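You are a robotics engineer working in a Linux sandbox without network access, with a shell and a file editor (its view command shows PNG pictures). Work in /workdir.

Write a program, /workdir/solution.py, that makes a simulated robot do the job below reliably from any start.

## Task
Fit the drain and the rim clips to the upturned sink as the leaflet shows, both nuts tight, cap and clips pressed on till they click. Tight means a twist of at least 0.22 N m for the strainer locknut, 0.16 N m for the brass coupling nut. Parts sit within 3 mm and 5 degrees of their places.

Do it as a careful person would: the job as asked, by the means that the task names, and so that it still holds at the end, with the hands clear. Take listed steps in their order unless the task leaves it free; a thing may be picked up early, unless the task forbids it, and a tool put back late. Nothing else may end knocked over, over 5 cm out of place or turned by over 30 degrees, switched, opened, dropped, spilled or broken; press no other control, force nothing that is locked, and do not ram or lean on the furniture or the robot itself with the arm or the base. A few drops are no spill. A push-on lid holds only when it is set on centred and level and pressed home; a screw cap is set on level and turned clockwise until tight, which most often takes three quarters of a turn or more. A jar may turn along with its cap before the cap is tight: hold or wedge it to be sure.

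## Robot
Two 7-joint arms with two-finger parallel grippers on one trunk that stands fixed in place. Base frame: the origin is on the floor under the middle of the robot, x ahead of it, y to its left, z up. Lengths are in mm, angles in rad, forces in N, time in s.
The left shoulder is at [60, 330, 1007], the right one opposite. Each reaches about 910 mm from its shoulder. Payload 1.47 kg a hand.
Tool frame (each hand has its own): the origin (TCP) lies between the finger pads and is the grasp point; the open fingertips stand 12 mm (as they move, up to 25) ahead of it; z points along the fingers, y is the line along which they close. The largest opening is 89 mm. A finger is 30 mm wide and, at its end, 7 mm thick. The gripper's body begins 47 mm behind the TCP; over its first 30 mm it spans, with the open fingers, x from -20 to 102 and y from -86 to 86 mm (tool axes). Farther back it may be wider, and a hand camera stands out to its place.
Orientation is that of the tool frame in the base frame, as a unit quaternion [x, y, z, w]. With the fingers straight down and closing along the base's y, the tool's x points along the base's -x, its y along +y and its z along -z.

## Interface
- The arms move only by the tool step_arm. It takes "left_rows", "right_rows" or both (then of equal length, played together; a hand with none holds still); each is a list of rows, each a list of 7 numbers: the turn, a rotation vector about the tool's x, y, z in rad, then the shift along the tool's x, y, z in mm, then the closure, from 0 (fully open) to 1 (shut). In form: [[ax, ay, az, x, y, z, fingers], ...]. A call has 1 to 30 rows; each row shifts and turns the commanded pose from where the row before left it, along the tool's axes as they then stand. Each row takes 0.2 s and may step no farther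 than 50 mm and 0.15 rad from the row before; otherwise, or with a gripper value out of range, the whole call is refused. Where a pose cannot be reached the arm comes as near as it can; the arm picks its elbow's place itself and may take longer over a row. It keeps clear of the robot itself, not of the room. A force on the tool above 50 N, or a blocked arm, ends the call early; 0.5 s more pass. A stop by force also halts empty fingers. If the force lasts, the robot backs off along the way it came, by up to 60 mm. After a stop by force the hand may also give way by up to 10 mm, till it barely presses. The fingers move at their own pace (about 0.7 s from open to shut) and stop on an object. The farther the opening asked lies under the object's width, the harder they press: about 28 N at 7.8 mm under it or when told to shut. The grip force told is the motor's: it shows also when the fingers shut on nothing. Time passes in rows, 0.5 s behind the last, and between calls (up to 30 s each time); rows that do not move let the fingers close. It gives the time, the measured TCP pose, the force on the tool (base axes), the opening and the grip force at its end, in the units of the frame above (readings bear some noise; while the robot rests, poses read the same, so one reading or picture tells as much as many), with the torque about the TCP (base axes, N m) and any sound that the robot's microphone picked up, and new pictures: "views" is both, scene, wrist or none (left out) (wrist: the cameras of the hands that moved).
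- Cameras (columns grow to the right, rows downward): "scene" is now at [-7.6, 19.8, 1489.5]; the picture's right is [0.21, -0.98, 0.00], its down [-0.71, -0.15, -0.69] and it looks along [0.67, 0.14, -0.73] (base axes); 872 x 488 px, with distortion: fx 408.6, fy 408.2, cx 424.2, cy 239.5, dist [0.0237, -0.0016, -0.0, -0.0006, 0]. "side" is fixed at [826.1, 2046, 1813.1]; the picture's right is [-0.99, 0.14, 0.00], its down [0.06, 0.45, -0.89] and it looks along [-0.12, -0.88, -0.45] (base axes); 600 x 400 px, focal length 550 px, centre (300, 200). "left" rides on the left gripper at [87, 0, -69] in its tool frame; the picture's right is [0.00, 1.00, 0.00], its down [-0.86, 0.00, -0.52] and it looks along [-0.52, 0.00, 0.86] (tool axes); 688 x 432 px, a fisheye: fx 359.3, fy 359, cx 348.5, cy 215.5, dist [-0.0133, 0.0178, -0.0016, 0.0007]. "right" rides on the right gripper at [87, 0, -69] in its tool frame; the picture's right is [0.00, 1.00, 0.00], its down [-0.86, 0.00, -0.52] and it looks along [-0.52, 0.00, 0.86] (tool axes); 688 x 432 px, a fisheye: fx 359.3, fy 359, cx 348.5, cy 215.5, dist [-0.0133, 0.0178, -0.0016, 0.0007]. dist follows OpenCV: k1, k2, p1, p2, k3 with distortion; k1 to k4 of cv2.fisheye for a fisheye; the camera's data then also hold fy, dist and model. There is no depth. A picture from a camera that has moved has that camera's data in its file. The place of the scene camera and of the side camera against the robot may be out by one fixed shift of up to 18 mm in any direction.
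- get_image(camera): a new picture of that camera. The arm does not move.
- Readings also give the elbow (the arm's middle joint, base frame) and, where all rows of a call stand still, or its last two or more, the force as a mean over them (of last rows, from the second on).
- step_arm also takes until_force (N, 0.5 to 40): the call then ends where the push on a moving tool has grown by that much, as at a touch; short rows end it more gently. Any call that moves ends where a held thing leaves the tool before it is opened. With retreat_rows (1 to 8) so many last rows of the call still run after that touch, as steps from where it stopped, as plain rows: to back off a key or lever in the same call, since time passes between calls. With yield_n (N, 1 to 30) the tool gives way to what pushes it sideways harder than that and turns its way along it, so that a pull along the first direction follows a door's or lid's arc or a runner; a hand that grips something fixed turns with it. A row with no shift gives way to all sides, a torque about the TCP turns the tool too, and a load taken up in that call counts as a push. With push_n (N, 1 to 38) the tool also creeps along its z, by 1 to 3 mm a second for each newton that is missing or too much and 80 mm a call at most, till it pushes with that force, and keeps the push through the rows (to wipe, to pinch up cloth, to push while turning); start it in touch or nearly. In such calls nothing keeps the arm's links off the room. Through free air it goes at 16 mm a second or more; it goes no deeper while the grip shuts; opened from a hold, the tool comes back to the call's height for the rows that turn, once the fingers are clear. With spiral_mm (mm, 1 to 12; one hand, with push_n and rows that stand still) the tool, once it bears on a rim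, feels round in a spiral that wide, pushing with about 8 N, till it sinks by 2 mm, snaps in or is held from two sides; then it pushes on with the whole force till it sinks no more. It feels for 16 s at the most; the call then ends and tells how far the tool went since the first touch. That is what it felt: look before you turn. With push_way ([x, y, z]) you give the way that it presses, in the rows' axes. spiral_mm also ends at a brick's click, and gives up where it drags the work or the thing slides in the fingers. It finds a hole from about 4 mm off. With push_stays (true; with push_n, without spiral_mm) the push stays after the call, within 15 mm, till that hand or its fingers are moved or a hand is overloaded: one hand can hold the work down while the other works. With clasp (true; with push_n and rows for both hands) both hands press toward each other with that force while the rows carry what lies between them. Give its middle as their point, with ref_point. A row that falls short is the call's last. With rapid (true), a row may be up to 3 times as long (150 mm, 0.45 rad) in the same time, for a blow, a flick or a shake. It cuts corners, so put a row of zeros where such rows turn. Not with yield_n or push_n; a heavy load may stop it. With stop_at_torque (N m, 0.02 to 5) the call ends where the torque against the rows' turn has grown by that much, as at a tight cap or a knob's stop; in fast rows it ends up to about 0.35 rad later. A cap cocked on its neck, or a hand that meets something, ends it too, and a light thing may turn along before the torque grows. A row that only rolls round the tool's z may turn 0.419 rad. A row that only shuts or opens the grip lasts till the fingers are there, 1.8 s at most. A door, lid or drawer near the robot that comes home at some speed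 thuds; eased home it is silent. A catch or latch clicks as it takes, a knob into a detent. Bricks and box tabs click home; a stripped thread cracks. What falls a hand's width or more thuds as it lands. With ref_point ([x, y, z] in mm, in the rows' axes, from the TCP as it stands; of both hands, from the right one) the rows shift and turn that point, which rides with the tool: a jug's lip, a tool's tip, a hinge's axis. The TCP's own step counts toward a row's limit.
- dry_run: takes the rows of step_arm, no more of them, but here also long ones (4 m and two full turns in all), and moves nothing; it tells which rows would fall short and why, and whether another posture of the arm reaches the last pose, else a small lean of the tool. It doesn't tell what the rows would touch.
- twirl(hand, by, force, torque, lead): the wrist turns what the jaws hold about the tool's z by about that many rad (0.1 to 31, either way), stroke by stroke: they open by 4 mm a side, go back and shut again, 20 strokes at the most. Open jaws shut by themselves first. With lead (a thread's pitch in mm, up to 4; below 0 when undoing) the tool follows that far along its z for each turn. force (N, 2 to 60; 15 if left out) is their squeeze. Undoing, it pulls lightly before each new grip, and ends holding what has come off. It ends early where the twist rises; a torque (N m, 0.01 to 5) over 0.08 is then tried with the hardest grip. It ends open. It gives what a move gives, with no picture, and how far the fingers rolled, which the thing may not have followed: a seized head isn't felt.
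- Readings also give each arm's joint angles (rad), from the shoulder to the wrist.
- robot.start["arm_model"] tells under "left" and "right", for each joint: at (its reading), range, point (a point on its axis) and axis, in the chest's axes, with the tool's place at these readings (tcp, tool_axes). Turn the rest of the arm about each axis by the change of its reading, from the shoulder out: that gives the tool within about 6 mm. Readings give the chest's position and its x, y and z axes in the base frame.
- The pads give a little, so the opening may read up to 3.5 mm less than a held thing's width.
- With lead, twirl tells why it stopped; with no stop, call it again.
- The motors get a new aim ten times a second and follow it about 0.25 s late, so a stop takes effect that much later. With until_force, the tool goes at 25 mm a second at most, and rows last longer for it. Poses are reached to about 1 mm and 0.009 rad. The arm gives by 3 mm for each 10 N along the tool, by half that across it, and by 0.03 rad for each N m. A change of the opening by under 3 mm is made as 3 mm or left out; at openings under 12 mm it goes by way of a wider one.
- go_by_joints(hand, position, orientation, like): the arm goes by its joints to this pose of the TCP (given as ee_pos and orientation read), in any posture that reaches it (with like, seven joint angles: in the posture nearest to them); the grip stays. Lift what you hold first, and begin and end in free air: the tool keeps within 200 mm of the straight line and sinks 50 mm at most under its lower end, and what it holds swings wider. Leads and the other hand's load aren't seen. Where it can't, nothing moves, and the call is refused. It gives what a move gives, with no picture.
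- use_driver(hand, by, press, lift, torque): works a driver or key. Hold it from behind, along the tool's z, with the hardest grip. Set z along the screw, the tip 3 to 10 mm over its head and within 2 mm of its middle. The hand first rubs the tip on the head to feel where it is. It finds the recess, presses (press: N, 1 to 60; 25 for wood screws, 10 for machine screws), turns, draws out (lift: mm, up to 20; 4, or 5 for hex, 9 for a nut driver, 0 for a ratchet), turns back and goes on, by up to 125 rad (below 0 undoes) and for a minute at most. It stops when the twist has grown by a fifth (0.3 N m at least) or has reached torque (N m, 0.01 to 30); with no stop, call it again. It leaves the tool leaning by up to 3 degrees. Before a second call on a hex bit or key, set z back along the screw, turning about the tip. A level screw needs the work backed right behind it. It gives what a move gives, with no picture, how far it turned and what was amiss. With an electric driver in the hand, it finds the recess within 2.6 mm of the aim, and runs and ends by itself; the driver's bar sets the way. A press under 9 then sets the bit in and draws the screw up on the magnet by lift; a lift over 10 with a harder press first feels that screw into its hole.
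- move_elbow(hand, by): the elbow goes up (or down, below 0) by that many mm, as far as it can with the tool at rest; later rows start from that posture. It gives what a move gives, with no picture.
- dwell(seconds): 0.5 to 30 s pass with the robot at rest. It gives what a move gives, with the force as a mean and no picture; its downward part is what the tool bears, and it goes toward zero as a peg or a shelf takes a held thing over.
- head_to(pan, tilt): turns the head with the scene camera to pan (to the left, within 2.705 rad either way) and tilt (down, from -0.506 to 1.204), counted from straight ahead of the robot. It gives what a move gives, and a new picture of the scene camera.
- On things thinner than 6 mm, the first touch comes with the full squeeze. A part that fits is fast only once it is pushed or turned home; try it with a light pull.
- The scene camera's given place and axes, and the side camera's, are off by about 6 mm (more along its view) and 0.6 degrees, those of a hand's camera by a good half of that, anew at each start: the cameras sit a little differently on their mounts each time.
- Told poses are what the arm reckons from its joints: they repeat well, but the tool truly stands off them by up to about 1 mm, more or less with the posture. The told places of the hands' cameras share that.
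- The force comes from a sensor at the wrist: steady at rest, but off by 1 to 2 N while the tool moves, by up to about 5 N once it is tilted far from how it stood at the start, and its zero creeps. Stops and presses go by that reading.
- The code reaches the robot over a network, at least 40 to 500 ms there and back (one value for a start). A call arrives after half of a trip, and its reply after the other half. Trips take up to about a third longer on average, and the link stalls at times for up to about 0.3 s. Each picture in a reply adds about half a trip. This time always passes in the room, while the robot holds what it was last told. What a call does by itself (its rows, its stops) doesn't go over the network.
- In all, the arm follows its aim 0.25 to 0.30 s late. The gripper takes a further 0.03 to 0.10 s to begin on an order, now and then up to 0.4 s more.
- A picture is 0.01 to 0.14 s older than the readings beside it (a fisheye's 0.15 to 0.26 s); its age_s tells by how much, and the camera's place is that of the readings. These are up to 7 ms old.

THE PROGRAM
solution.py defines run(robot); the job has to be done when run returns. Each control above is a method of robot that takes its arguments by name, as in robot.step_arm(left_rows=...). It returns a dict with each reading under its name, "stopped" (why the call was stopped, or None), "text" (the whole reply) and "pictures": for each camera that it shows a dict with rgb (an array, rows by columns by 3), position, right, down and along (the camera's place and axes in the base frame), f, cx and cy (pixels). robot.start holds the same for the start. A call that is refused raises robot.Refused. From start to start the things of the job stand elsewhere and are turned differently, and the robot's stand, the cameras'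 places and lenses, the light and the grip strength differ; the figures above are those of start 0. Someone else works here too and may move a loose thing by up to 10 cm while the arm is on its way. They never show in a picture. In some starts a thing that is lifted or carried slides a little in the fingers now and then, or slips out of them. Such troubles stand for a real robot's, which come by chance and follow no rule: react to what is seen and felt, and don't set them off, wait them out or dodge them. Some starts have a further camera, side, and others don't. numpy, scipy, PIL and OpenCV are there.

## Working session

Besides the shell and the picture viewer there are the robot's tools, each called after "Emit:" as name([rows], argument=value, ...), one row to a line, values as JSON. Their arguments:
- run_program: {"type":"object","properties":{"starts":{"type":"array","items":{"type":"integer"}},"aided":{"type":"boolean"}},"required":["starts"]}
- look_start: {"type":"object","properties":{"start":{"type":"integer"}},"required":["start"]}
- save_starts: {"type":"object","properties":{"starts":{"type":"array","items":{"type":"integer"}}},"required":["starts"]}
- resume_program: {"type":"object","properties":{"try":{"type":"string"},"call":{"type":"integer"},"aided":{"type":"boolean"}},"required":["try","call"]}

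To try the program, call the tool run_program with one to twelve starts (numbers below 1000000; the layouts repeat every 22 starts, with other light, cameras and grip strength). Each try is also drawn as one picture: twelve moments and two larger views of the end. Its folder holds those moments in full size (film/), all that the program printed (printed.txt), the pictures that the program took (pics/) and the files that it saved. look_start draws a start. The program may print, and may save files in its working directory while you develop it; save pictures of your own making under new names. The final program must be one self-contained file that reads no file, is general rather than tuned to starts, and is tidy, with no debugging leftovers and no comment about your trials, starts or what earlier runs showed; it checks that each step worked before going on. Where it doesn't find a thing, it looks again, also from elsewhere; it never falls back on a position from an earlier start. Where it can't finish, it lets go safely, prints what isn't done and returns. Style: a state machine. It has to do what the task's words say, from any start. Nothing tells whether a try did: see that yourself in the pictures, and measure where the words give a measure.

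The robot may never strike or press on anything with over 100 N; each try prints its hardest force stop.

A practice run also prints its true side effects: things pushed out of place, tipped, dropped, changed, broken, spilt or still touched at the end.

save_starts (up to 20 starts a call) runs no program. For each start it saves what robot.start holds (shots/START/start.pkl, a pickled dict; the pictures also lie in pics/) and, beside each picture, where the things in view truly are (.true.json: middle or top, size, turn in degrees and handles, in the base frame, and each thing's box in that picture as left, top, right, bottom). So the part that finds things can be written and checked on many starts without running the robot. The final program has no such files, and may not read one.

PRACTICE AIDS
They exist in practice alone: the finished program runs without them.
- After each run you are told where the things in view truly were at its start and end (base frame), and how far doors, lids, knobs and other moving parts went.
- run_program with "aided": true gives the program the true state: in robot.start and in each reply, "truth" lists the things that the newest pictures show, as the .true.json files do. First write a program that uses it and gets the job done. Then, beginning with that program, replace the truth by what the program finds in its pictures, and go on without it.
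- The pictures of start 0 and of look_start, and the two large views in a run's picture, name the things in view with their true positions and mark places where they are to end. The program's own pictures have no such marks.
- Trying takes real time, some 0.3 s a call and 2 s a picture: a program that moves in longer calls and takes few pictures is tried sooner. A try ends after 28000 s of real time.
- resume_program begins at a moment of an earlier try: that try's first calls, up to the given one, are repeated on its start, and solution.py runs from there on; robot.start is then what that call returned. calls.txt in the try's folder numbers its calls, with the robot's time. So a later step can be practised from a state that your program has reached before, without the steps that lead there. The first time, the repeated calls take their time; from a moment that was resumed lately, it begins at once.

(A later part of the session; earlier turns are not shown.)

```bash
cd /workdir; cat src/s4.py
```

```text
# ---------------------------------------------------------------- the arms

ELBOW = 3    # the joint that is at its end only where a pose is out of reach
AMPLE = 0.5    # a joint this far from its end is as good as free


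class Trouble(Exception):
    """A step did not go as planned."""


class Dropped(Trouble):
    """The held part has left the fingers."""


class Chain:
    """An arm's joints. Rows turn them as little as they can, so its postures can be foreseen."""

    def __init__(self, model, chest):
        self.links = list(zip(model["at"], np.array(model["point"]), unit(np.array(model["axis"]))))
        self.chest, self.tool = chest, pose(model["tcp"], np.transpose(model["tool_axes"]))
        self.low, self.high = np.transpose(model["range"])

    def forward(self, joints):
        """The tool's pose, and how it moves with each joint, in m and rad."""
        at, hinges = self.chest, []
        for angle, (zero, point, axis) in zip(joints, self.links):
            hinges.append((apply(at, point), at[:3, :3] @ axis))
            at = at @ turned(np.eye(4), (angle - zero) * axis, point)
        at, (points, axes) = at @ self.tool, np.swapaxes(hinges, 0, 1)
        return at, np.hstack([np.cross(axes, at[:3, 3] - points) / 1000, axes]).T

    def reach(self, joints, goal):
        """The posture nearest to a given one that reaches a pose, and how near a joint is then to its end."""
        for _ in range(30):
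            at, slopes = self.forward(joints)
            miss = np.append((goal - at)[:3, 3] / 1000, turn_of(goal @ inverse(at)))
            step = slopes.T @ np.linalg.solve(slopes @ slopes.T + 1e-4 * np.eye(6), miss)
            joints = joints + step / max(1, length(step) / 0.3)
            if length(miss) < 0.008:
                return joints, np.delete(np.minimum(joints - self.low, self.high - joints), ELBOW).min()
        return joints, -np.inf


class Arm:
    """One arm: where it was told to be (aim), where it is (at), and what it holds."""

    def __init__(self, robot, hand):
        self.robot, self.hand = robot, hand
        self.side = 1 if hand == "left" else -1
        chest = pose(robot.start["chest position"], np.transpose(robot.start["chest axes"]))
        self.chain = Chain(robot.start["arm_model"][hand], chest)
        self.shoulder = apply(chest, [60, 330 * self.side, 0])
        self.closure, self.mount, self.clicks, self.parked = 0.0, None, 0, False
        self.held = None    # the part in the fingers, with its pose in the tool frame
        self.width = 0.0    # and its width between the pads
        self.read(robot.start, restart=True)

    def read(self, reply, restart=False):
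        def reading(name):
            return np.array(reply[f"{self.hand}_{name}"], float)
        self.reply, self.stopped = reply, reply.get("stopped")
        self.at = pose(reading("ee_pos"), Rotation.from_quat(reading("orientation")).as_matrix())
        self.force, self.joints = reading("contact_force"), reading("joint angles")
        self.gap = float(reading("finger_gap"))
        self.clicks += any(sound in row for row in reply["text"].splitlines()
                           if row.startswith("heard") for sound in ("snap", "click"))
        if restart or self.stopped or "commanded pose is now" in reply["text"]:
            self.aim = self.at
        if self.held and (self.gap < self.width - 5 or "left the tool" in (self.stopped or "")):
            self.held = None
            raise Dropped("it slipped out of the fingers")

    def follow(self, path, about=(0, 0, 0), **options):
        """Steps through tool poses, one a row. Tells whether it got to the end."""
        self.parked = False
        for first in range(0, len(path), 30):
            rows = []
            for goal in path[first:first + 30]:
                step = inverse(self.aim) @ goal
                rows.append([*turn_of(step).tolist(), *(apply(step, about) - about).tolist(), self.closure])
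                self.aim = goal
            if any(about):
                options["ref_point"] = [float(value) for value in about]
            self.read(self.robot.step_arm(**{self.hand + "_rows": rows}, **options))
            if self.stopped:
                return False
        return True

    def move(self, goal, pace=20, **options):
        """Goes straight to a pose, by pace mm a row."""
        way, spin = goal[:3, 3] - self.aim[:3, 3], turn_of(goal @ inverse(self.aim))
        count = int(max(length(way) / pace, length(spin) / 0.13)) + 1
        return self.follow([pose(self.aim[:3, 3] + way * share, turn(spin * share) @ self.aim[:3, :3])
                            for share in np.arange(1, count + 1) / count], **options)

    def shift(self, way, pace=20, **options):
        return self.move(shifted(self.aim, way), pace, **options)

    def was_overloaded(self):
        """Whether the last call was stopped by a force or a blocked arm."""
        return bool(self.stopped) and "left the tool" not in self.stopped

    def is_there(self):
        """Whether the tool comes to rest where it was sent. If not, rows go on from where it stands."""
        goal = self.aim
        if not is_near(goal, self.at, 3, 3):
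            self.wait(2)
        if not is_near(goal, self.at, 3.5, 3):
            self.aim = self.at
            return False
        return True

    def withdraw(self, goal):
        """Comes away from a touch or a push, to a pose in free air."""
        for _ in range(4):
            if self.move(self.within_reach(goal), 12) and self.is_there():
                return
        raise Trouble("the hand does not come free")

    def bring(self, point, place):
        """Corrects the aim until a point of the tool frame stands at a place."""
        for _ in range(2):
            miss = place - apply(self.at, point)
            if length(miss) > 8:
                raise Trouble("the arm fell short")
            if length(miss[:2]) < 0.35 and abs(miss[2]) < 0.8:
                break
            self.shift(miss)

    def wait(self, rows=1, **options):
        return self.follow([self.aim] * rows, **options)

    def open_to(self, gap):
        self.closure = float(np.clip(1 - gap / WIDEST, 0, 1))

    def let_go(self, gap):
        self.held = None
        self.open_to(gap)
        self.wait()

    def look(self):
        self.wait(views="wrist")
        picture = self.reply["pictures"][self.hand]
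        if self.mount is None:
            self.mount = find_mount(View(picture, self.at, self.gap, np.zeros(6)))
        return View(picture, self.at, self.gap, self.mount)

    def press(self, force, depth):
        """Pushes straight down, steering against the arm's sideways give, and eases off again.

        Ends at the force, at the depth, or at a click. Returns the way that the aim took.
        """
        start, idle, clicks, went = self.at, self.force, self.clicks, -Z
        for _ in range(20):
            push = self.force - idle
            if push[2] > force - 1.5 or start[2, 3] - self.at[2, 3] > depth or self.clicks > clicks:
                break
            steer = 0.8 * (start - self.at)[:2, 3] + 0.3 * push[:2]
            way = np.append(np.clip(steer, -3, 3), -np.clip(force - push[2], 2, 4.5))
            went = went + way
            level = turn(0.7 * turn_of(start @ inverse(self.at)))
            self.move(pose(self.aim[:3, 3] + way, level @ self.aim[:3, :3]))
            if self.was_overloaded():
                break
        self.move(shifted(start, min(self.at[2, 3] - start[2, 3], 0) * Z), 12)
        return went

    def push(self, force, way):
        """Lets the tool creep along a way until it pushes with a force."""
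        self.wait(8, push_n=force, push_way=(unit(way) @ self.aim[:3, :3]).tolist())
        self.aim = self.at

    def feel(self, goal, force=4):
        """Goes gently toward a pose, as far as the first touch. Returns what is left of the way."""
        self.move(goal, 5, until_force=force)
        return length((goal - self.at)[:3, 3]) if self.stopped else 0.0

    def shut(self, width):
        """Grips something of a known width."""
        self.open_to(width - 10)
        self.wait()
        if abs(self.gap - width) > 4.5:
            raise Trouble("the fingers did not get hold of it")

    def wrist(self, tool):
        return tool[:3, 3] - 247 * tool[:3, 2] - self.shoulder

    def slack(self, tool):
        """How much farther out the arm could reach."""
        wrist = self.wrist(tool)
        along = wrist @ tool[:3, 2]
        return 648.9 - np.hypot(np.sqrt(wrist @ wrist - along ** 2) - 76, along)

    def within_reach(self, tool, spare=3):
        """A pose, drawn back toward the shoulder as far as the arm needs."""
        for _ in range(3):
            tool = shifted(tool, unit(self.wrist(tool) * [1, 1, 0]) * min(self.slack(tool) - spare, 0))
        return tool

    def bearing(self, place):
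        return np.arctan2(*(place - self.shoulder)[1::-1])

    def twist(self, tool):
        """The tool's heading, counted from the one that leaves the wrist untwisted."""
        return wrap(tool_angles(tool)[0] - self.bearing(tool[:3, 3]))

    def course(self, start, goal, pace):
        """Stations from one tool pose to another, about pace mm apart, the wrist turning the way it can."""
        ends = np.array([[*at[:3, 3], self.bearing(at[:3, 3]) + self.twist(at), *tool_angles(at)[1:]]
                         for at in (start, goal)])
        return np.linspace(*ends, int(length((ends[1] - ends[0]) * [1, 1, 1, 200, 200, 200]) / pace) + 2)

    def leeway(self, joints, poses):
        """How near a joint comes to its end, from a posture on, as the tool goes through some poses."""
        least = AMPLE
        for start, goal in zip(poses, poses[1:]):
            for station in self.course(start, goal, 45)[1:]:
                joints, leeway = self.chain.reach(joints, self.within_reach(tool_at(station), 8))
                least = min(least, leeway)
        return least

    def postures(self, poses, least=-np.inf):
        """Postures at the first of some poses that lead through the rest with a leeway, best first."""
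        bearing, found = np.arctan2(*self.wrist(poses[0])[1::-1]), []
        _, tilt, _ = tool_angles(poses[0])
        for upper, lower in product((0, 0.5, -0.5, 1, -1), (0, 1.2, -1.2)):
            joints, leeway = self.chain.reach(np.array(
                [-self.side * bearing - 0.8 * upper, 0.5, upper, 1.8, lower, 0.7 - tilt,
                 self.side * self.twist(poses[0])]), poses[0])
            if leeway > least and (leeway := min(leeway, self.leeway(joints, poses))) > least:
                found.append((leeway - 0.05 * (abs(joints[2]) + abs(joints[4])), joints))
        return [joints for _, joints in sorted(found, key=lambda entry: -entry[0])]

    def swing_to(self, goal, postures):
        """Goes by the joints to a pose in free air, in the first posture that the robot accepts."""
        for joints in postures[:5]:
            try:
                self.read(self.robot.go_by_joints(
                    hand=self.hand, position=goal[:3, 3].tolist(), like=joints.tolist(),
                    orientation=Rotation.from_matrix(goal[:3, :3]).as_quat().tolist()))
            except self.robot.Refused:
                continue
            if self.stopped:
                raise Trouble(self.stopped)
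            self.aim, self.parked = goal, False
            return
        self.move(goal, 40)


def tool_at(station):
    """The pose for a station: a place, a heading, a tilt and a lean."""
    return pose(station[:3], tool_axes(*station[3:]))


def outlook(target, heading, tilt, distance):
    """The tool pose that shows a target just clear of the fingertips."""
    axes = tool_axes(heading, tilt)
    sight = axes @ [-np.sin(24 * DEG), 0, np.cos(24 * DEG)]
    return pose(target - distance * sight - axes @ CAMERA_PLACE, axes)


# ---------------------------------------------------------------- planning

class Relief:
    """Height maps of what the gripper has to keep off, all of which stands on the bench."""
    CORNER = np.array([-330, -800])
    CELLS = (700, 1600)

    def __init__(self, scene, without=None):
        self.back = inverse(scene.board)
        fixed, loose = np.full((2, *self.CELLS), BOARD_TOP - BOARD_THICK, np.float32)
        for shape, at in [(BENCH, scene.board), (LEAFLET, scene.board)] + scene.assembly():
            for solid in shape.solids:
                self.draw(fixed, apply(at, solid.skin(9)))
        for part in scene.loose:
            if part is not without:
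                self.draw(loose, apply(part.at, part.kind.skin))
        self.close = np.maximum(self.widened(fixed, 1), self.widened(loose, 3))
        if without:
            self.draw(loose, apply(without.at, without.kind.skin))
        self.wide = self.widened(np.maximum(fixed, loose), 10) + 4

    def cells(self, points):
        cells = np.round(apply(self.back, points)[:, :2] - self.CORNER).astype(np.int32)
        return np.clip(cells, 0, np.subtract(self.CELLS, 1)).astype(np.int32)

    def draw(self, heights, points):
        mask = np.zeros(self.CELLS, np.uint8)
        cv2.fillConvexPoly(mask, cv2.convexHull(self.cells(points)[:, ::-1].copy()), 1)
        np.maximum(heights, points[:, 2].max(), out=heights, where=mask > 0)

    @staticmethod
    def widened(heights, by):
        return cv2.dilate(heights, cv2.getStructuringElement(cv2.MORPH_ELLIPSE, (2 * by + 1,) * 2))

    def sunk(self, heights, points):
        return float((heights[tuple(self.cells(points).T)] - points[:, 2]).max())

    def lift(self, tool, *gaps):
        """How far the gripper, at these openings, has to be raised to touch nothing."""
        return max(self.sunk(heights, apply(tool, points)) for gap in gaps
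                   for heights, points in zip((self.close, self.wide), gripper_points(round(gap))))

    def route(self, arm, goal):
        """Tool poses that lead from the arm's aim, over everything, to a goal."""
        points = [*gripper_points(round(arm.gap)), *gripper_points(round(WIDEST * (1 - arm.closure)))]
        points = np.concatenate(points + ([apply(arm.held.at, arm.held.kind.skin)] if arm.held else []))
        pace = 26 if arm.held else 40
        ends = arm.course(arm.aim, goal, pace / 4)
        stations = ends.copy()
        for _ in range(2):
            safe = np.array([s[2] + self.sunk(self.wide, apply(tool_at(s), points)) + 6 for s in stations])
            safe = maximum_filter1d(safe, 5)
            safe = np.minimum(np.maximum.accumulate(safe), np.maximum.accumulate(safe[::-1])[::-1])
            stations[:, 2] = np.maximum(stations[:, 2], safe)
            stations[:, :3] = [arm.within_reach(tool_at(s))[:3, 3] for s in stations]
        stations = np.vstack([ends[0], stations, ends[-1]])
        steps = np.diff(stations, axis=0)
        rows = np.maximum(np.linalg.norm(steps[:, :3] * [1, 1, 1.4], axis=1) / pace,
                          np.abs(steps[:, 3:]).sum(1) / 0.14)
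        rows = np.append(0, np.cumsum(rows + 1e-6))
        marks = np.linspace(0, rows[-1], int(rows[-1]) + 2)[1:]
        return [tool_at(s) for s in np.transpose([np.interp(marks, rows, column) for column in stations.T])]


@dataclass
class Grip:
    """A way to hold a part: the tool's pose in the part's frame."""
    tool: np.ndarray
    width: float
    cost: float = 0.0
    spare: float = 0.0    # how much higher it may be taken where the ground is in the way


def grip(spin, tilt, back, height, width, aside=0.0, **options):
    place = turn(spin * DEG * Z) @ [-back, aside, height]
    return Grip(pose(place, tool_axes(spin * DEG, tilt * DEG)), width, **options)


def fitting_grips(kind):
    """The grips in which a part can be put in its place."""
    if kind is CLIP:
        return [grip(spin, 60, 23.1, 29, 28, spare=2) for spin in (90, 270)]
    ways = {
        GASKET: [dict(tilt=0, back=0, height=25.6, width=8.5, aside=s * 25.7, spare=1.5) for s in (1, -1)],
        FIBRE: [dict(tilt=0, back=0, height=tip_of(60) - 2.5, width=60, spare=3.2)],
        LOCKNUT: [dict(tilt=0, back=0, height=tip_of(59) + 2, width=59, spare=5)],
        WASHER: [dict(tilt=6, back=2.6, height=tip_of(33) + 5.6, width=33, spare=2)],
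        TAILPIECE: [dict(tilt=60, back=11.3, height=59.5, width=38, spare=6),
                    dict(tilt=45, back=9, height=66, width=38, spare=6, cost=2)],
        BRASS_NUT: [dict(tilt=60, back=11.3, height=25.5, width=54.5, spare=3)],
        CAP: [dict(tilt=60, back=10, height=26, width=44.6, spare=3),
              dict(tilt=45, back=3, height=28.6, width=44.6, spare=3, cost=2)]}
    return [grip(spin, **way) for way in ways[kind] for spin in range(0, 360, 15)]


def carrying_grips(kind):
    """All grips that will do to move a part or to turn it over. The soft gasket is taken by its wall alone."""
    spans = [(turn(90 * DEG * X), kind.middle, kind.height)]
    if kind is CLIP:
        spans += [(np.eye(3), 13 * Z, 14), (turn(90 * DEG * Z), 13 * Z, 28)]
    else:
        spans += [(turn(spin * DEG * Z), kind.middle, 2 * kind.radius) for spin in range(0, 180, 30)]
    grips = []
    for (axes, centre, width), flip, swing, aside in product(spans, (0, 180), range(0, 360, 15), (-9, 0, 9)):
        axes = axes @ turn(swing * DEG * Y) @ turn(flip * DEG * Z)
        reach = max(tip_of(width) - max(6, min(kind.height, kind.radius) / 2), 5)
        grips.append(Grip(pose(centre - axes @ [aside, 0, reach], axes), width, abs(aside) / 20, 4))
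    return fitting_grips(kind) + ([] if kind is GASKET else grips)


def strain(arm, tool, rise=25):
    """How awkward a tool pose is for an arm: infinite if it, or one that much higher, is out of reach."""
    slack, twist = min(arm.slack(tool), arm.slack(shifted(tool, rise * Z))), abs(arm.twist(tool))
    if slack < 5 or twist > 165 * DEG:
        return np.inf
    return (twist / 1.5) ** 2 + (max(25 - slack, 0) / 12) ** 2


def approach_to(tool):
    """From where the fingers close in on a pose, with the place in the camera's sight."""
    return shifted(tool, 30 * Z - 30 * tool[:3, 2])


@dataclass
class Hold:
    """A grip on a part at some pose: as it was wished for, and as the room allows it."""
    wish: Grip
    grip: Grip
    opening: float
    rise: float
    cost: float


def hold(arm, relief, grip, at):
    """How a grip can be had on a part at a pose, or None."""
    tool, best = at @ grip.tool, None
    _, tilt, lean = tool_angles(tool)
    if abs(lean) > 35 * DEG or not -50 * DEG < tilt < 80 * DEG:
        return None
    cost = grip.cost + strain(arm, tool) + 3 * abs(lean)
    for play in (16, 10) if np.isfinite(cost) else ():
        opening = min(grip.width + (play if grip.width > 10 else 0.75 * play), WIDEST)
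        rise = max(relief.lift(tool, opening, grip.width) + 0.2, 0)
        taken = shifted(tool, rise * Z)
        way = (approach_to(taken) - taken)[:3, 3]
        if rise <= grip.spare and all(relief.lift(shifted(taken, share * way), opening) < 0
                                      for share in (0.2, 0.5, 1)):
            tight = max(relief.lift(shifted(taken, side * 3 * tool[:3, 1]), opening) for side in (1, -1)) > 2
            found = Hold(grip, Grip(inverse(at) @ taken, grip.width, spare=7), opening, rise,
                         cost + rise / 3 + (16 - play) / 6 + 1.5 * tight)
            best = found if best is None or found.cost < best.cost else best
    return best


def best_hold(arm, relief, grips, at):
    holds = [hold(arm, relief, grip, at) for grip in grips]
    return min(filter(None, holds), key=lambda found: found.cost, default=None)


def best_seat(arm, relief, kind, tool, place):
    """How a part is best turned to go onto its place, with the tool at a pose in its frame, or None.

    A clip may lean along its tab where the arm is too short otherwise.
    """
    spins, leans = (range(0, 360, 5), [0]) if kind.is_round else ((0, 180), range(0, 19, 3))
    best, least = None, np.inf
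    for spin, lean in product(spins, leans):
        seat = turned(place @ pose(axes=turn(spin * DEG * Z)), -lean * DEG * place[:3, 1], place[:3, 3])
        seat = shifted(seat, (place[2, 3] - apply(seat, kind.skin)[:, 2].min()) * Z)
        cost = strain(arm, seat @ tool, kind.entry - kind.home + 8) + 0.4 * lean
        if cost < least and (kind.is_round or relief.lift(shifted(seat @ tool, Z), 28, 40) < 1.5):
            best, least = seat, cost
    return best


def best_press(arm, relief, top, gap):
    """The tool pose that sets the lower edge of the fingertips on a point, or None."""
    tools = [pose(top, tool_axes(heading * DEG, tilt * DEG)) @ pose([PAD_HALF - 0.2, 0, -tip_of(gap)])
             for heading in range(-180, 180, 10) for tilt in (30, 40, 50, 60)]
    tools.sort(key=lambda tool: strain(arm, tool) + abs(tool_angles(tool)[1] - 40 * DEG))
    return next((tool for tool in tools if np.isfinite(strain(arm, tool))
                 and relief.lift(shifted(tool, 3 * Z), gap) < 0), None)


def free_places(scene, relief, kind, near):
    """Clear, level places on the board, those near a place first."""
    places = apply(scene.board, [(x, y, 0) for x in range(-105, 60, 20) for y in range(-390, 391, 20)])
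    rings = np.concatenate([circle(share * kind.reach, 0, 6)[:, :3] for share in (0.5, 1)])
    free = [p for p in places if relief.sunk(relief.wide, p + rings) < 4.5]
    free.sort(key=lambda place: length(place - near))
    return [p.middle for p in distinct([Part(kind, pose(p), -i) for i, p in enumerate(free)], 45)]


def plan_shift(scene, relief, part, carriers, fitter):
    """How to put a part where, and so, that the fitter can get a fitting grip on it, or else into the open.

    Returns the arm that does it, its hold and the part's new pose; or None.
    """
    kind, grips = part.kind, fitting_grips(part.kind)
    near, far = (free_places(scene, relief, kind, apply(scene.board, [-70, y * fitter.side, 0])) for y in (270, -190))
    places, options = [(0, place) for place in near[:10]] + [(4, place) for place in far[:3]], []
    for (cost, place), axes in product(places, ways_to_lie(kind)):
        at = scene.settled(kind, place, axes)
        then = best_hold(fitter, relief, grips, at)
        cost += (then.cost if then else 10 + at[2, 3] - BOARD_TOP) + slant(at) * kind.is_round
        options.append((cost, at))
    options.sort(key=lambda option: option[0])
    for arm in carriers:
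        holds = [hold(arm, relief, grip, part.at) for grip in carrying_grips(kind)]
        best, least = None, np.inf
        for first in sorted(filter(None, holds), key=lambda found: found.cost)[:40]:
            for cost, at in options:
                if first.cost + cost >= least:
                    break
                for spin in range(0, 360, 30) if kind.is_round else (0,):
                    spun = at @ pose(axes=turn(spin * DEG * Z))
                    last = hold(arm, relief, first.grip, spun)
                    total = first.cost + cost + last.cost + 5 * max(last.rise - 1, 0) if last else np.inf
                    if total < least:
                        best, least = (arm, first, shifted(spun, last.rise * Z)), total
        if best:
            return best
    return None
```

```bash
cd /workdir; cat src/s1.py
```

```text
"""Fits the drain and the rim clips to an upturned sink, in the leaflet's order.

Parts are found by fitting their outlines to the pictures of the hand cameras.
A state machine (class Job) fetches each one, sets it on, fastens and checks it.
Lengths are in mm, forces in N, angles in rad unless a name or a note says degrees.
"""
from dataclasses import dataclass, field
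from functools import lru_cache
from itertools import product

import cv2
import numpy as np
from numpy.lib.stride_tricks import sliding_window_view
from scipy.ndimage import gaussian_filter1d, maximum_filter1d
from scipy.spatial.transform import Rotation

X, Y, Z = np.eye(3)
DEG = np.pi / 180


# ---------------------------------------------------------------- poses

def turn(vector):
    """The rotation matrix of a rotation vector."""
    return cv2.Rodrigues(np.asarray(vector, float))[0]


def turn_of(matrix):
    return Rotation.from_matrix(matrix[:3, :3]).as_rotvec()


def pose(place=(0, 0, 0), axes=None):
    result = np.eye(4)
    result[:3, 3] = place
    if axes is not None:
        result[:3, :3] = axes
    return result


def inverse(at):
    return pose(-at[:3, :3].T @ at[:3, 3], at[:3, :3].T)


def apply(at, points):
    return np.asarray(points, float) @ at[:3, :3].T + at[:3, 3]


def shifted(at, by):
    return pose(at[:3, 3] + by, at[:3, :3])


def turned(at, vector, pivot):
    spin = turn(vector)
    return pose(pivot + spin @ (at[:3, 3] - pivot), spin @ at[:3, :3])


def length(vector):
    return float(np.linalg.norm(vector))


def unit(vectors):
    return vectors / (np.linalg.norm(vectors, axis=-1, keepdims=True) + 1e-9)


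def wrap(angle):
    return (angle + np.pi) % (2 * np.pi) - np.pi


def is_near(at, other, distance=12, degrees=25):
    change = inverse(at) @ other
    return length(change[:3, 3]) < distance and length(turn_of(change)) < degrees * DEG


def slant(at):
    """The angle between a pose's z and the vertical."""
    return float(np.arccos(np.clip(at[2, 2], -1, 1)))


def tool_axes(heading, tilt, lean=0.0):
    """Fingers down and the camera toward heading; tilt raises the fingers that way."""
    return turn(heading * Z) @ turn(lean * X) @ turn(-tilt * Y) @ np.diag([1.0, -1.0, -1.0])


def tool_angles(at):
    """The heading, tilt and lean that tool_axes takes."""
    heading, lean = np.arctan2(at[0, 1], -at[1, 1]), np.arcsin(np.clip(-at[2, 1], -1, 1))
    fingers = (turn(heading * Z) @ turn(lean * X)).T @ at[:3, 2]
    return np.array([heading, np.arctan2(fingers[0], -fingers[2]), lean])


# ---------------------------------------------------------------- solids

GRAZE = 0.15    # a line of sight that cuts a solid by less than this still passes


def spaced(low, high, step):
    return np.linspace(low, high, int(np.ceil((high - low) / step)) + 1)


def span(eye, rays, low, high):
    """Where rays enter and leave a slab, as shares of their length."""
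    rays = np.where(np.abs(rays) < 1e-9, 1e-9, rays)
    first, second = (low + GRAZE - eye) / rays, (high - GRAZE - eye) / rays
    return np.minimum(first, second), np.maximum(first, second)


class Box:
    def __init__(self, low, high, rounded=0.0):
        self.low, self.high = np.minimum(low, high) * 1.0, np.maximum(low, high) * 1.0
        self.rounded = rounded

    def distance(self, points):
        out = np.maximum(self.low - points, points - self.high) + self.rounded
        return (np.linalg.norm(np.maximum(out, 0), axis=-1)
                + np.minimum(out.max(-1), 0) - self.rounded)

    def hides(self, eye, points):
        enter, leave = span(eye, points - eye, self.low, self.high)
        return np.maximum(enter.max(-1), 0) < np.minimum(leave.min(-1), 1)

    def roof(self, points):
        inside = ((points[..., :2] >= self.low[:2]) & (points[..., :2] <= self.high[:2])).all(-1)
        return np.where(inside, self.high[2], -BOARD_THICK)

    def skin(self, step):
        axes = [spaced(low, high, step) for low, high in zip(self.low, self.high)]
        grid = np.stack(np.meshgrid(*axes), -1).reshape(-1, 3)
        return grid[((grid == self.low) | (grid == self.high)).any(1)]

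    def edges(self, step):
        corners = [np.array(c) for c in product(*zip(self.low, self.high))]
        return [line(a, b, step) for a, b in product(corners, corners)
                if (a != b).sum() == 1 and (a <= b).all()]


class Tube:
    """A ring or, with no bore, a cylinder about z."""

    def __init__(self, bore, radius, foot, top):
        self.bore, self.radius, self.foot, self.top = bore, radius, foot, top

    def distance(self, points):
        r = np.hypot(points[..., 0], points[..., 1])
        across = np.maximum(r - self.radius, self.bore - r) if self.bore else r - self.radius
        along = np.maximum(self.foot - points[..., 2], points[..., 2] - self.top)
        return (np.hypot(np.maximum(across, 0), np.maximum(along, 0))
                + np.minimum(np.maximum(across, along), 0))

    def hides(self, eye, points):
        rays = points - eye
        enter, leave = span(eye[2], rays[:, 2], self.foot, self.top)
        enter, leave, flat = np.maximum(enter, 0), np.minimum(leave, 1), rays[:, :2]
        nearest = np.clip(-(flat @ eye[:2]) / ((flat ** 2).sum(1) + 1e-9), enter, leave)
        r = np.linalg.norm(eye[:2] + np.stack([nearest, enter, leave])[..., None] * flat, axis=-1)
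        return (enter < leave) & (r[0] < self.radius - GRAZE) & (r.max(0) > self.bore + GRAZE)

    def roof(self, points):
        return np.where(np.hypot(points[..., 0], points[..., 1]) <= self.radius, self.top, -BOARD_THICK)

    def skin(self, step):
        return np.concatenate([circle(self.radius, z, step)[:, :3]
                               for z in spaced(self.foot, self.top, step)])

    def flanks(self, eye, step):
        """The two lines along which the side is seen edge on."""
        half = np.arccos(min(1.0, self.radius / (length(eye[:2]) + 1e-9)))
        angles = np.arctan2(eye[1], eye[0]) + np.array([-half, half]) if half else []
        feet = [self.radius * np.array([np.cos(a), np.sin(a), 0]) for a in angles]
        return [line(f + self.foot * Z, f + self.top * Z, step) for f in feet]


def line(start, end, step):
    """Outline points are rows of a place and a tangent."""
    start, way = np.asarray(start, float), np.subtract(end, start)
    count = max(1, round(length(way) / step))
    shares = (np.arange(count)[:, None] + 0.5) / count
    return np.hstack([start + shares * way, np.tile(unit(way), (count, 1))])


def circle(radius, z, step):
    count = 4 * max(2, round(np.pi * radius / step / 2))
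    angle = np.arange(count) * 2 * np.pi / count
    cos, sin, zero = np.cos(angle), np.sin(angle), 0 * angle
    return np.stack([radius * cos, radius * sin, zero + z, -sin, cos, zero], 1)


class Shape:
    """Solids, the edges that show in a picture, and points of a known colour."""

    def __init__(self, solids, edges=(), flanked=(), colours=None):
        self.solids, self.edges, self.flanked = list(solids), list(edges), list(flanked)
        self.colours = colours or {}

    def distance(self, points):
        return np.min([solid.distance(points) for solid in self.solids], axis=0)

    def hides(self, eye, points):
        return np.any([solid.hides(eye, points) for solid in self.solids], axis=0)

    def outline(self, eye):
        flanks = [side for tube in self.flanked for side in tube.flanks(eye, 2.5)]
        return np.concatenate(self.edges + flanks)


# ---------------------------------------------------------------- the gripper

WIDEST = 88.8
CAMERA_PLACE = np.array([86.6, 0.0, -69.4])
CAMERA_AXES = np.array([[0, 1, 0], [-0.8566, 0, -0.516], [-0.516, 0, 0.8566]]).T
PAD_HALF, PAD_THICK, PAD_LONG = 15.0, 7.7, 26.0


def tip_of(gap):
    """How far the fingertips stand ahead of the TCP at an opening."""
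    return float(np.sqrt(55 ** 2 - (gap / 2 - 8.3) ** 2) - 29.8)


def finger_boxes(gap):
    tip, inner = tip_of(gap), gap / 2
    return [Box([-PAD_HALF, side * inner, tip - back], [PAD_HALF, side * (inner + thick), tip - front])
            for side in (1, -1) for thick, front, back in ((PAD_THICK, 0, 18), (14, 18, 40))]


def link_boxes(gap):
    return [Box([-16, side * min(gap / 2, 20), -47], [16, side * (gap / 2 + 33), tip_of(gap) - 40])
            for side in (1, -1)]


@lru_cache(maxsize=None)
def gripper_points(gap):
    """Points on the fingers and their links, and on the body and the wrist, in the tool frame."""
    half = gap / 2 + 41
    fingers = [box.skin(5) for box in finger_boxes(gap)] + [box.skin(10) for box in link_boxes(gap)]
    body = [Box([-20, -half, -77], [40, half, -47]).skin(20), Box([40, -35, -95], [102, 35, -47]).skin(20),
            Tube(0, 52, -260, -77).skin(30)]
    return np.concatenate(fingers), np.concatenate(body)


def finger_outline(gap):
    """The edges of the fingertips that stand out against the room."""
    tip, half, edges = tip_of(gap) - 1.1, 14.77, []
    for side in (1, -1):
        inner, outer = side * (gap / 2 + 0.29), side * (gap / 2 + 7.91)
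        for start, end, step in (([-half, inner, tip - 28], [-half, inner, tip - 4], 2),
                                 ([4 - half, inner, tip], [half - 4, inner, tip], 2),
                                 ([half, inner + 2 * side, tip], [half, outer - side, tip], 1),
                                 ([half, outer, tip - 2], [half, outer, tip - 10], 1.4)):
            edges.append(line(start, end, step) * [1, 1, 1, side, side, side])
    return np.concatenate(edges)


# ---------------------------------------------------------------- the kit

# Heights are counted from the board's top, places from the middle of the sink.
BOARD_TOP, BOARD_THICK, BOARD_HALF = 752.0, 12.0, (165.0, 430.0)
FLANGE_HALF, FLANGE_TOP, BASIN_TOP = 147.0, 3.0, 100.0
THREAD_TOP, SEAT, DRAIN_TOP = 123.0, 142.0, 145.0
THREAD, NECK = 50.6, 46.0    # the drain's widths, below and above
MOUTH = [(15.9, SEAT + 0.6), (21, DRAIN_TOP), (23, DRAIN_TOP)]    # radius and height of its rims
TABS = [np.array([x, y, FLANGE_TOP]) for y in (-135.0, 135.0) for x in (60.0, -60.0)]


def tab_box(place):
    return Box(place - [16, 1.5, 0], place + [16, 1.5, 12])


def bench_shape():
    """The bench, the board, its rails for the rings and its brackets for the sink."""
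    solids = [Box([-190, -800, -60], [500, 640, -BOARD_THICK]),
              Box([-BOARD_HALF[0], -BOARD_HALF[1], -60], [*BOARD_HALF, 0])]
    for (x, y, half), side in product(((-120, 215, 33), (-120, 307, 33), (-25, 215, 33),
                                       (-25, 307, 25)), (12, -12)):
        solids.append(Box([x - half, y + side - 3, -20], [x + half, y + side + 3, 8]))
    for corner in product((1, -1), (1, -1), (1,)):
        solids += [Box(np.multiply(corner, low), np.multiply(corner, [160, 160, 10]))
                   for low in ([150, 118, -20], [118, 150, -20])]
    return Shape(solids)


def sink_shape():
    half, top = FLANGE_HALF, FLANGE_TOP
    drain = [Tube(16, THREAD / 2, BASIN_TOP - 20, THREAD_TOP), Tube(15.9, NECK / 2, THREAD_TOP - 5, SEAT),
             Tube(21, NECK / 2, SEAT - 5, DRAIN_TOP)]
    solids = [Box([-half, -half, -20], [half, half, top]),
              Box([-110, -110, -40], [110, 110, BASIN_TOP], 14)] + drain + [tab_box(t) for t in TABS]
    corners = [np.array([x, y, top]) for x, y in ((half, half), (-half, half),
                                                  (-half, -half), (half, -half))]
    rim = [line(a + 0.1 * (b - a), b + 0.1 * (a - b), 4)
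           for a, b in zip(corners, corners[1:] + corners[:1])]
    mouth = [circle(radius, z, 2) for radius, z in MOUTH]
    return Shape(solids, rim + mouth, colours={"dim": circle(10, SEAT + 1, 3)[:, :3]})


BENCH, SINK = bench_shape(), sink_shape()
GRID = np.stack(np.meshgrid(np.arange(-200, 201), np.arange(-450, 451), indexing="ij"), -1)
ROOF = BOARD_TOP + np.max([solid.roof(GRID) for solid in BENCH.solids + SINK.solids], axis=0)
GROUND = np.dstack([cv2.erode(ROOF, np.ones((5, 5))), cv2.dilate(ROOF, np.ones((3, 3)))])
LEAFLET = Shape([Box([235, -260, -20], [400, 260, 260])])


def round_shape(tubes, circles, colours, flanked=None):
    """colours names, for each colour, circles that lie in faces of that colour."""
    patches = {name: np.concatenate([circle(r, z, 7)[:, :3] for r, z in rings])
               for name, rings in colours.items()}
    return Shape(tubes, [circle(r, z, 2.5) for r, z in circles],
                 tubes if flanked is None else flanked, patches)


def ring_shape(bore, radius, height, colour):
    middle = (bore + radius) / 2
    faces = [(middle, 0), (middle, height), (bore, height / 2), (radius, height / 2)]
    return round_shape([Tube(bore, radius, 0, height)], product((bore, radius), (0, height)),
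                       {colour: faces})


def clip_shape():
    body = Box([-13.9, -6.5, 0], [13.9, 6.5, 25.8])
    shank, head = Tube(0, 2.5, 25.8, 39), Tube(0, 3.7, 39, 42)
    faces = body.skin(5)
    faces = faces[((faces == body.low) | (faces == body.high)).sum(1) == 1]
    screw = np.concatenate([circle(2.5, z, 2)[:, :3] for z in (30, 34, head.top)])
    corners = [turn(60 * k * DEG * Z) @ (4.3 * X) for k in range(7)]
    hexagon = [line(a + z * Z, b + z * Z, 1.5)
               for a, b in zip(corners, corners[1:]) for z in (head.foot, head.top)]
    return Shape([body, shank, head], body.edges(2.5) + hexagon, [shank],
                 {"slate": faces, "steel": screw})


@dataclass(eq=False)
class Kind:
    """A kind of part: what it looks like, how it may lie, and where it belongs."""
    name: str
    shape: Shape
    hand: str                # the hand on whose side it is laid out
    home: float              # the height of its foot once it is fitted
    entry: float             # the height of its foot where it meets what it goes onto
    deep: float              # the height of its foot below which it has surely gone on
    stand_off: float         # from how far back the camera sees past it to that place
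    rests: tuple = (0,)      # how far it may be tipped over when it lies loose, in degrees
    is_round: bool = True
    skin: np.ndarray = field(init=False)

    def __post_init__(self):
        self.skin = np.concatenate([solid.skin(3.5) for solid in self.shape.solids])
        self.height = self.skin[:, 2].max()
        self.radius = np.hypot(self.skin[:, 0], self.skin[:, 1]).max()
        self.middle = Z * self.height / 2
        self.reach = max(self.radius, self.height / 2)

    def spun_like(self, at, other):
        """Of the poses that look the same as one, that which is nearest to another."""
        spins = [at @ pose(axes=turn(spin * DEG * Z)) for spin in range(0, 360, 2 if self.is_round else 180)]
        return max(spins, key=lambda spun: np.trace(spun[:3, :3].T @ other[:3, :3]))


GASKET = Kind("rubber gasket", ring_shape(26, 30, 4, "black"), "left", 100, 145, 147, 60)
FIBRE = Kind("fibre ring", ring_shape(26, 30, 2, "red"), "left", 104, 145, 120, 60)
LOCKNUT = Kind("locknut", ring_shape(25.9, 29.5, 13.5, "steel"), "left", 106, 145, 120, 60)
WASHER = Kind("flanged washer", round_shape(
    [Tube(14.4, 20.6, 0, 3), Tube(14.4, 16.6, 0, 12)],
    [(14.4, 0), (20.6, 0), (20.6, 3), (14.4, 12), (16.6, 12)],
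    {"steel": [(17.5, 0), (18.6, 3), (15.5, 12), (16.6, 7)]}), "left", 142, 145, 143.3, 55, (0, 180))
TAILPIECE = Kind("tailpiece", round_shape(
    [Tube(17, 18.9, 0, 75), Tube(17, 20.5, 0, 2)],
    [(17, 0), (20.5, 0), (17, 75), (18.9, 75)],
    {"steel": [(18, 75), (18.7, 0)], "dim": [(5, 72), (11, 72), (11, 3)]}),
    "right", 146, 154, 151.5, 95, (0, 90, 180))
BRASS_NUT = Kind("coupling nut", round_shape(
    [Tube(23.8, 27.3, 0, 17), Tube(19.3, 27.3, 15, 17)],
    [(23.8, 0), (27.3, 0), (19.3, 17), (27.3, 17)],
    {"brass": [(21.5, 17), (25, 17), (25.3, 0), (27.3, 8)]}), "right", 134, 221, 148, 65, (0, 90, 180))
CAP = Kind("cap", round_shape(
    [Tube(19.5, 22.3, 0, 17), Tube(0, 22.3, 13, 17)],
    [(19.5, 0), (22.3, 0), (22.3, 17)],
    {"orange": [(6, 17), (13, 17), (19, 17), (21, 0), (22.3, 8), (10, 13)]}),
    "right", 208, 221, 213, 65, (0, 90, 180))
CLIP = Kind("rim clip", clip_shape(), "", FLANGE_TOP, 15, 10, 42, is_round=False)
DRAIN_PARTS = [GASKET, FIBRE, LOCKNUT, WASHER, TAILPIECE, BRASS_NUT, CAP]


def landmark(kind, place):
    """The edges, in the sink's frame, of what a part goes onto at a place."""
    if kind is CLIP:
        rim = np.array([0, np.sign(place[1]) * FLANGE_HALF, FLANGE_TOP])
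        return Shape([], tab_box(place).edges(2) + [line(rim - 112 * X, rim + 112 * X, 4)])
    if kind is TAILPIECE:
        rims = [(14.4, kind.entry), (16.6, kind.entry), (23, DRAIN_TOP)]
    elif kind.entry > DRAIN_TOP:
        rims = [(17, kind.entry), (18.9, kind.entry)]
    else:
        rims = MOUTH
    return Shape([], [circle(radius, z, 1.5) for radius, z in rims])
```

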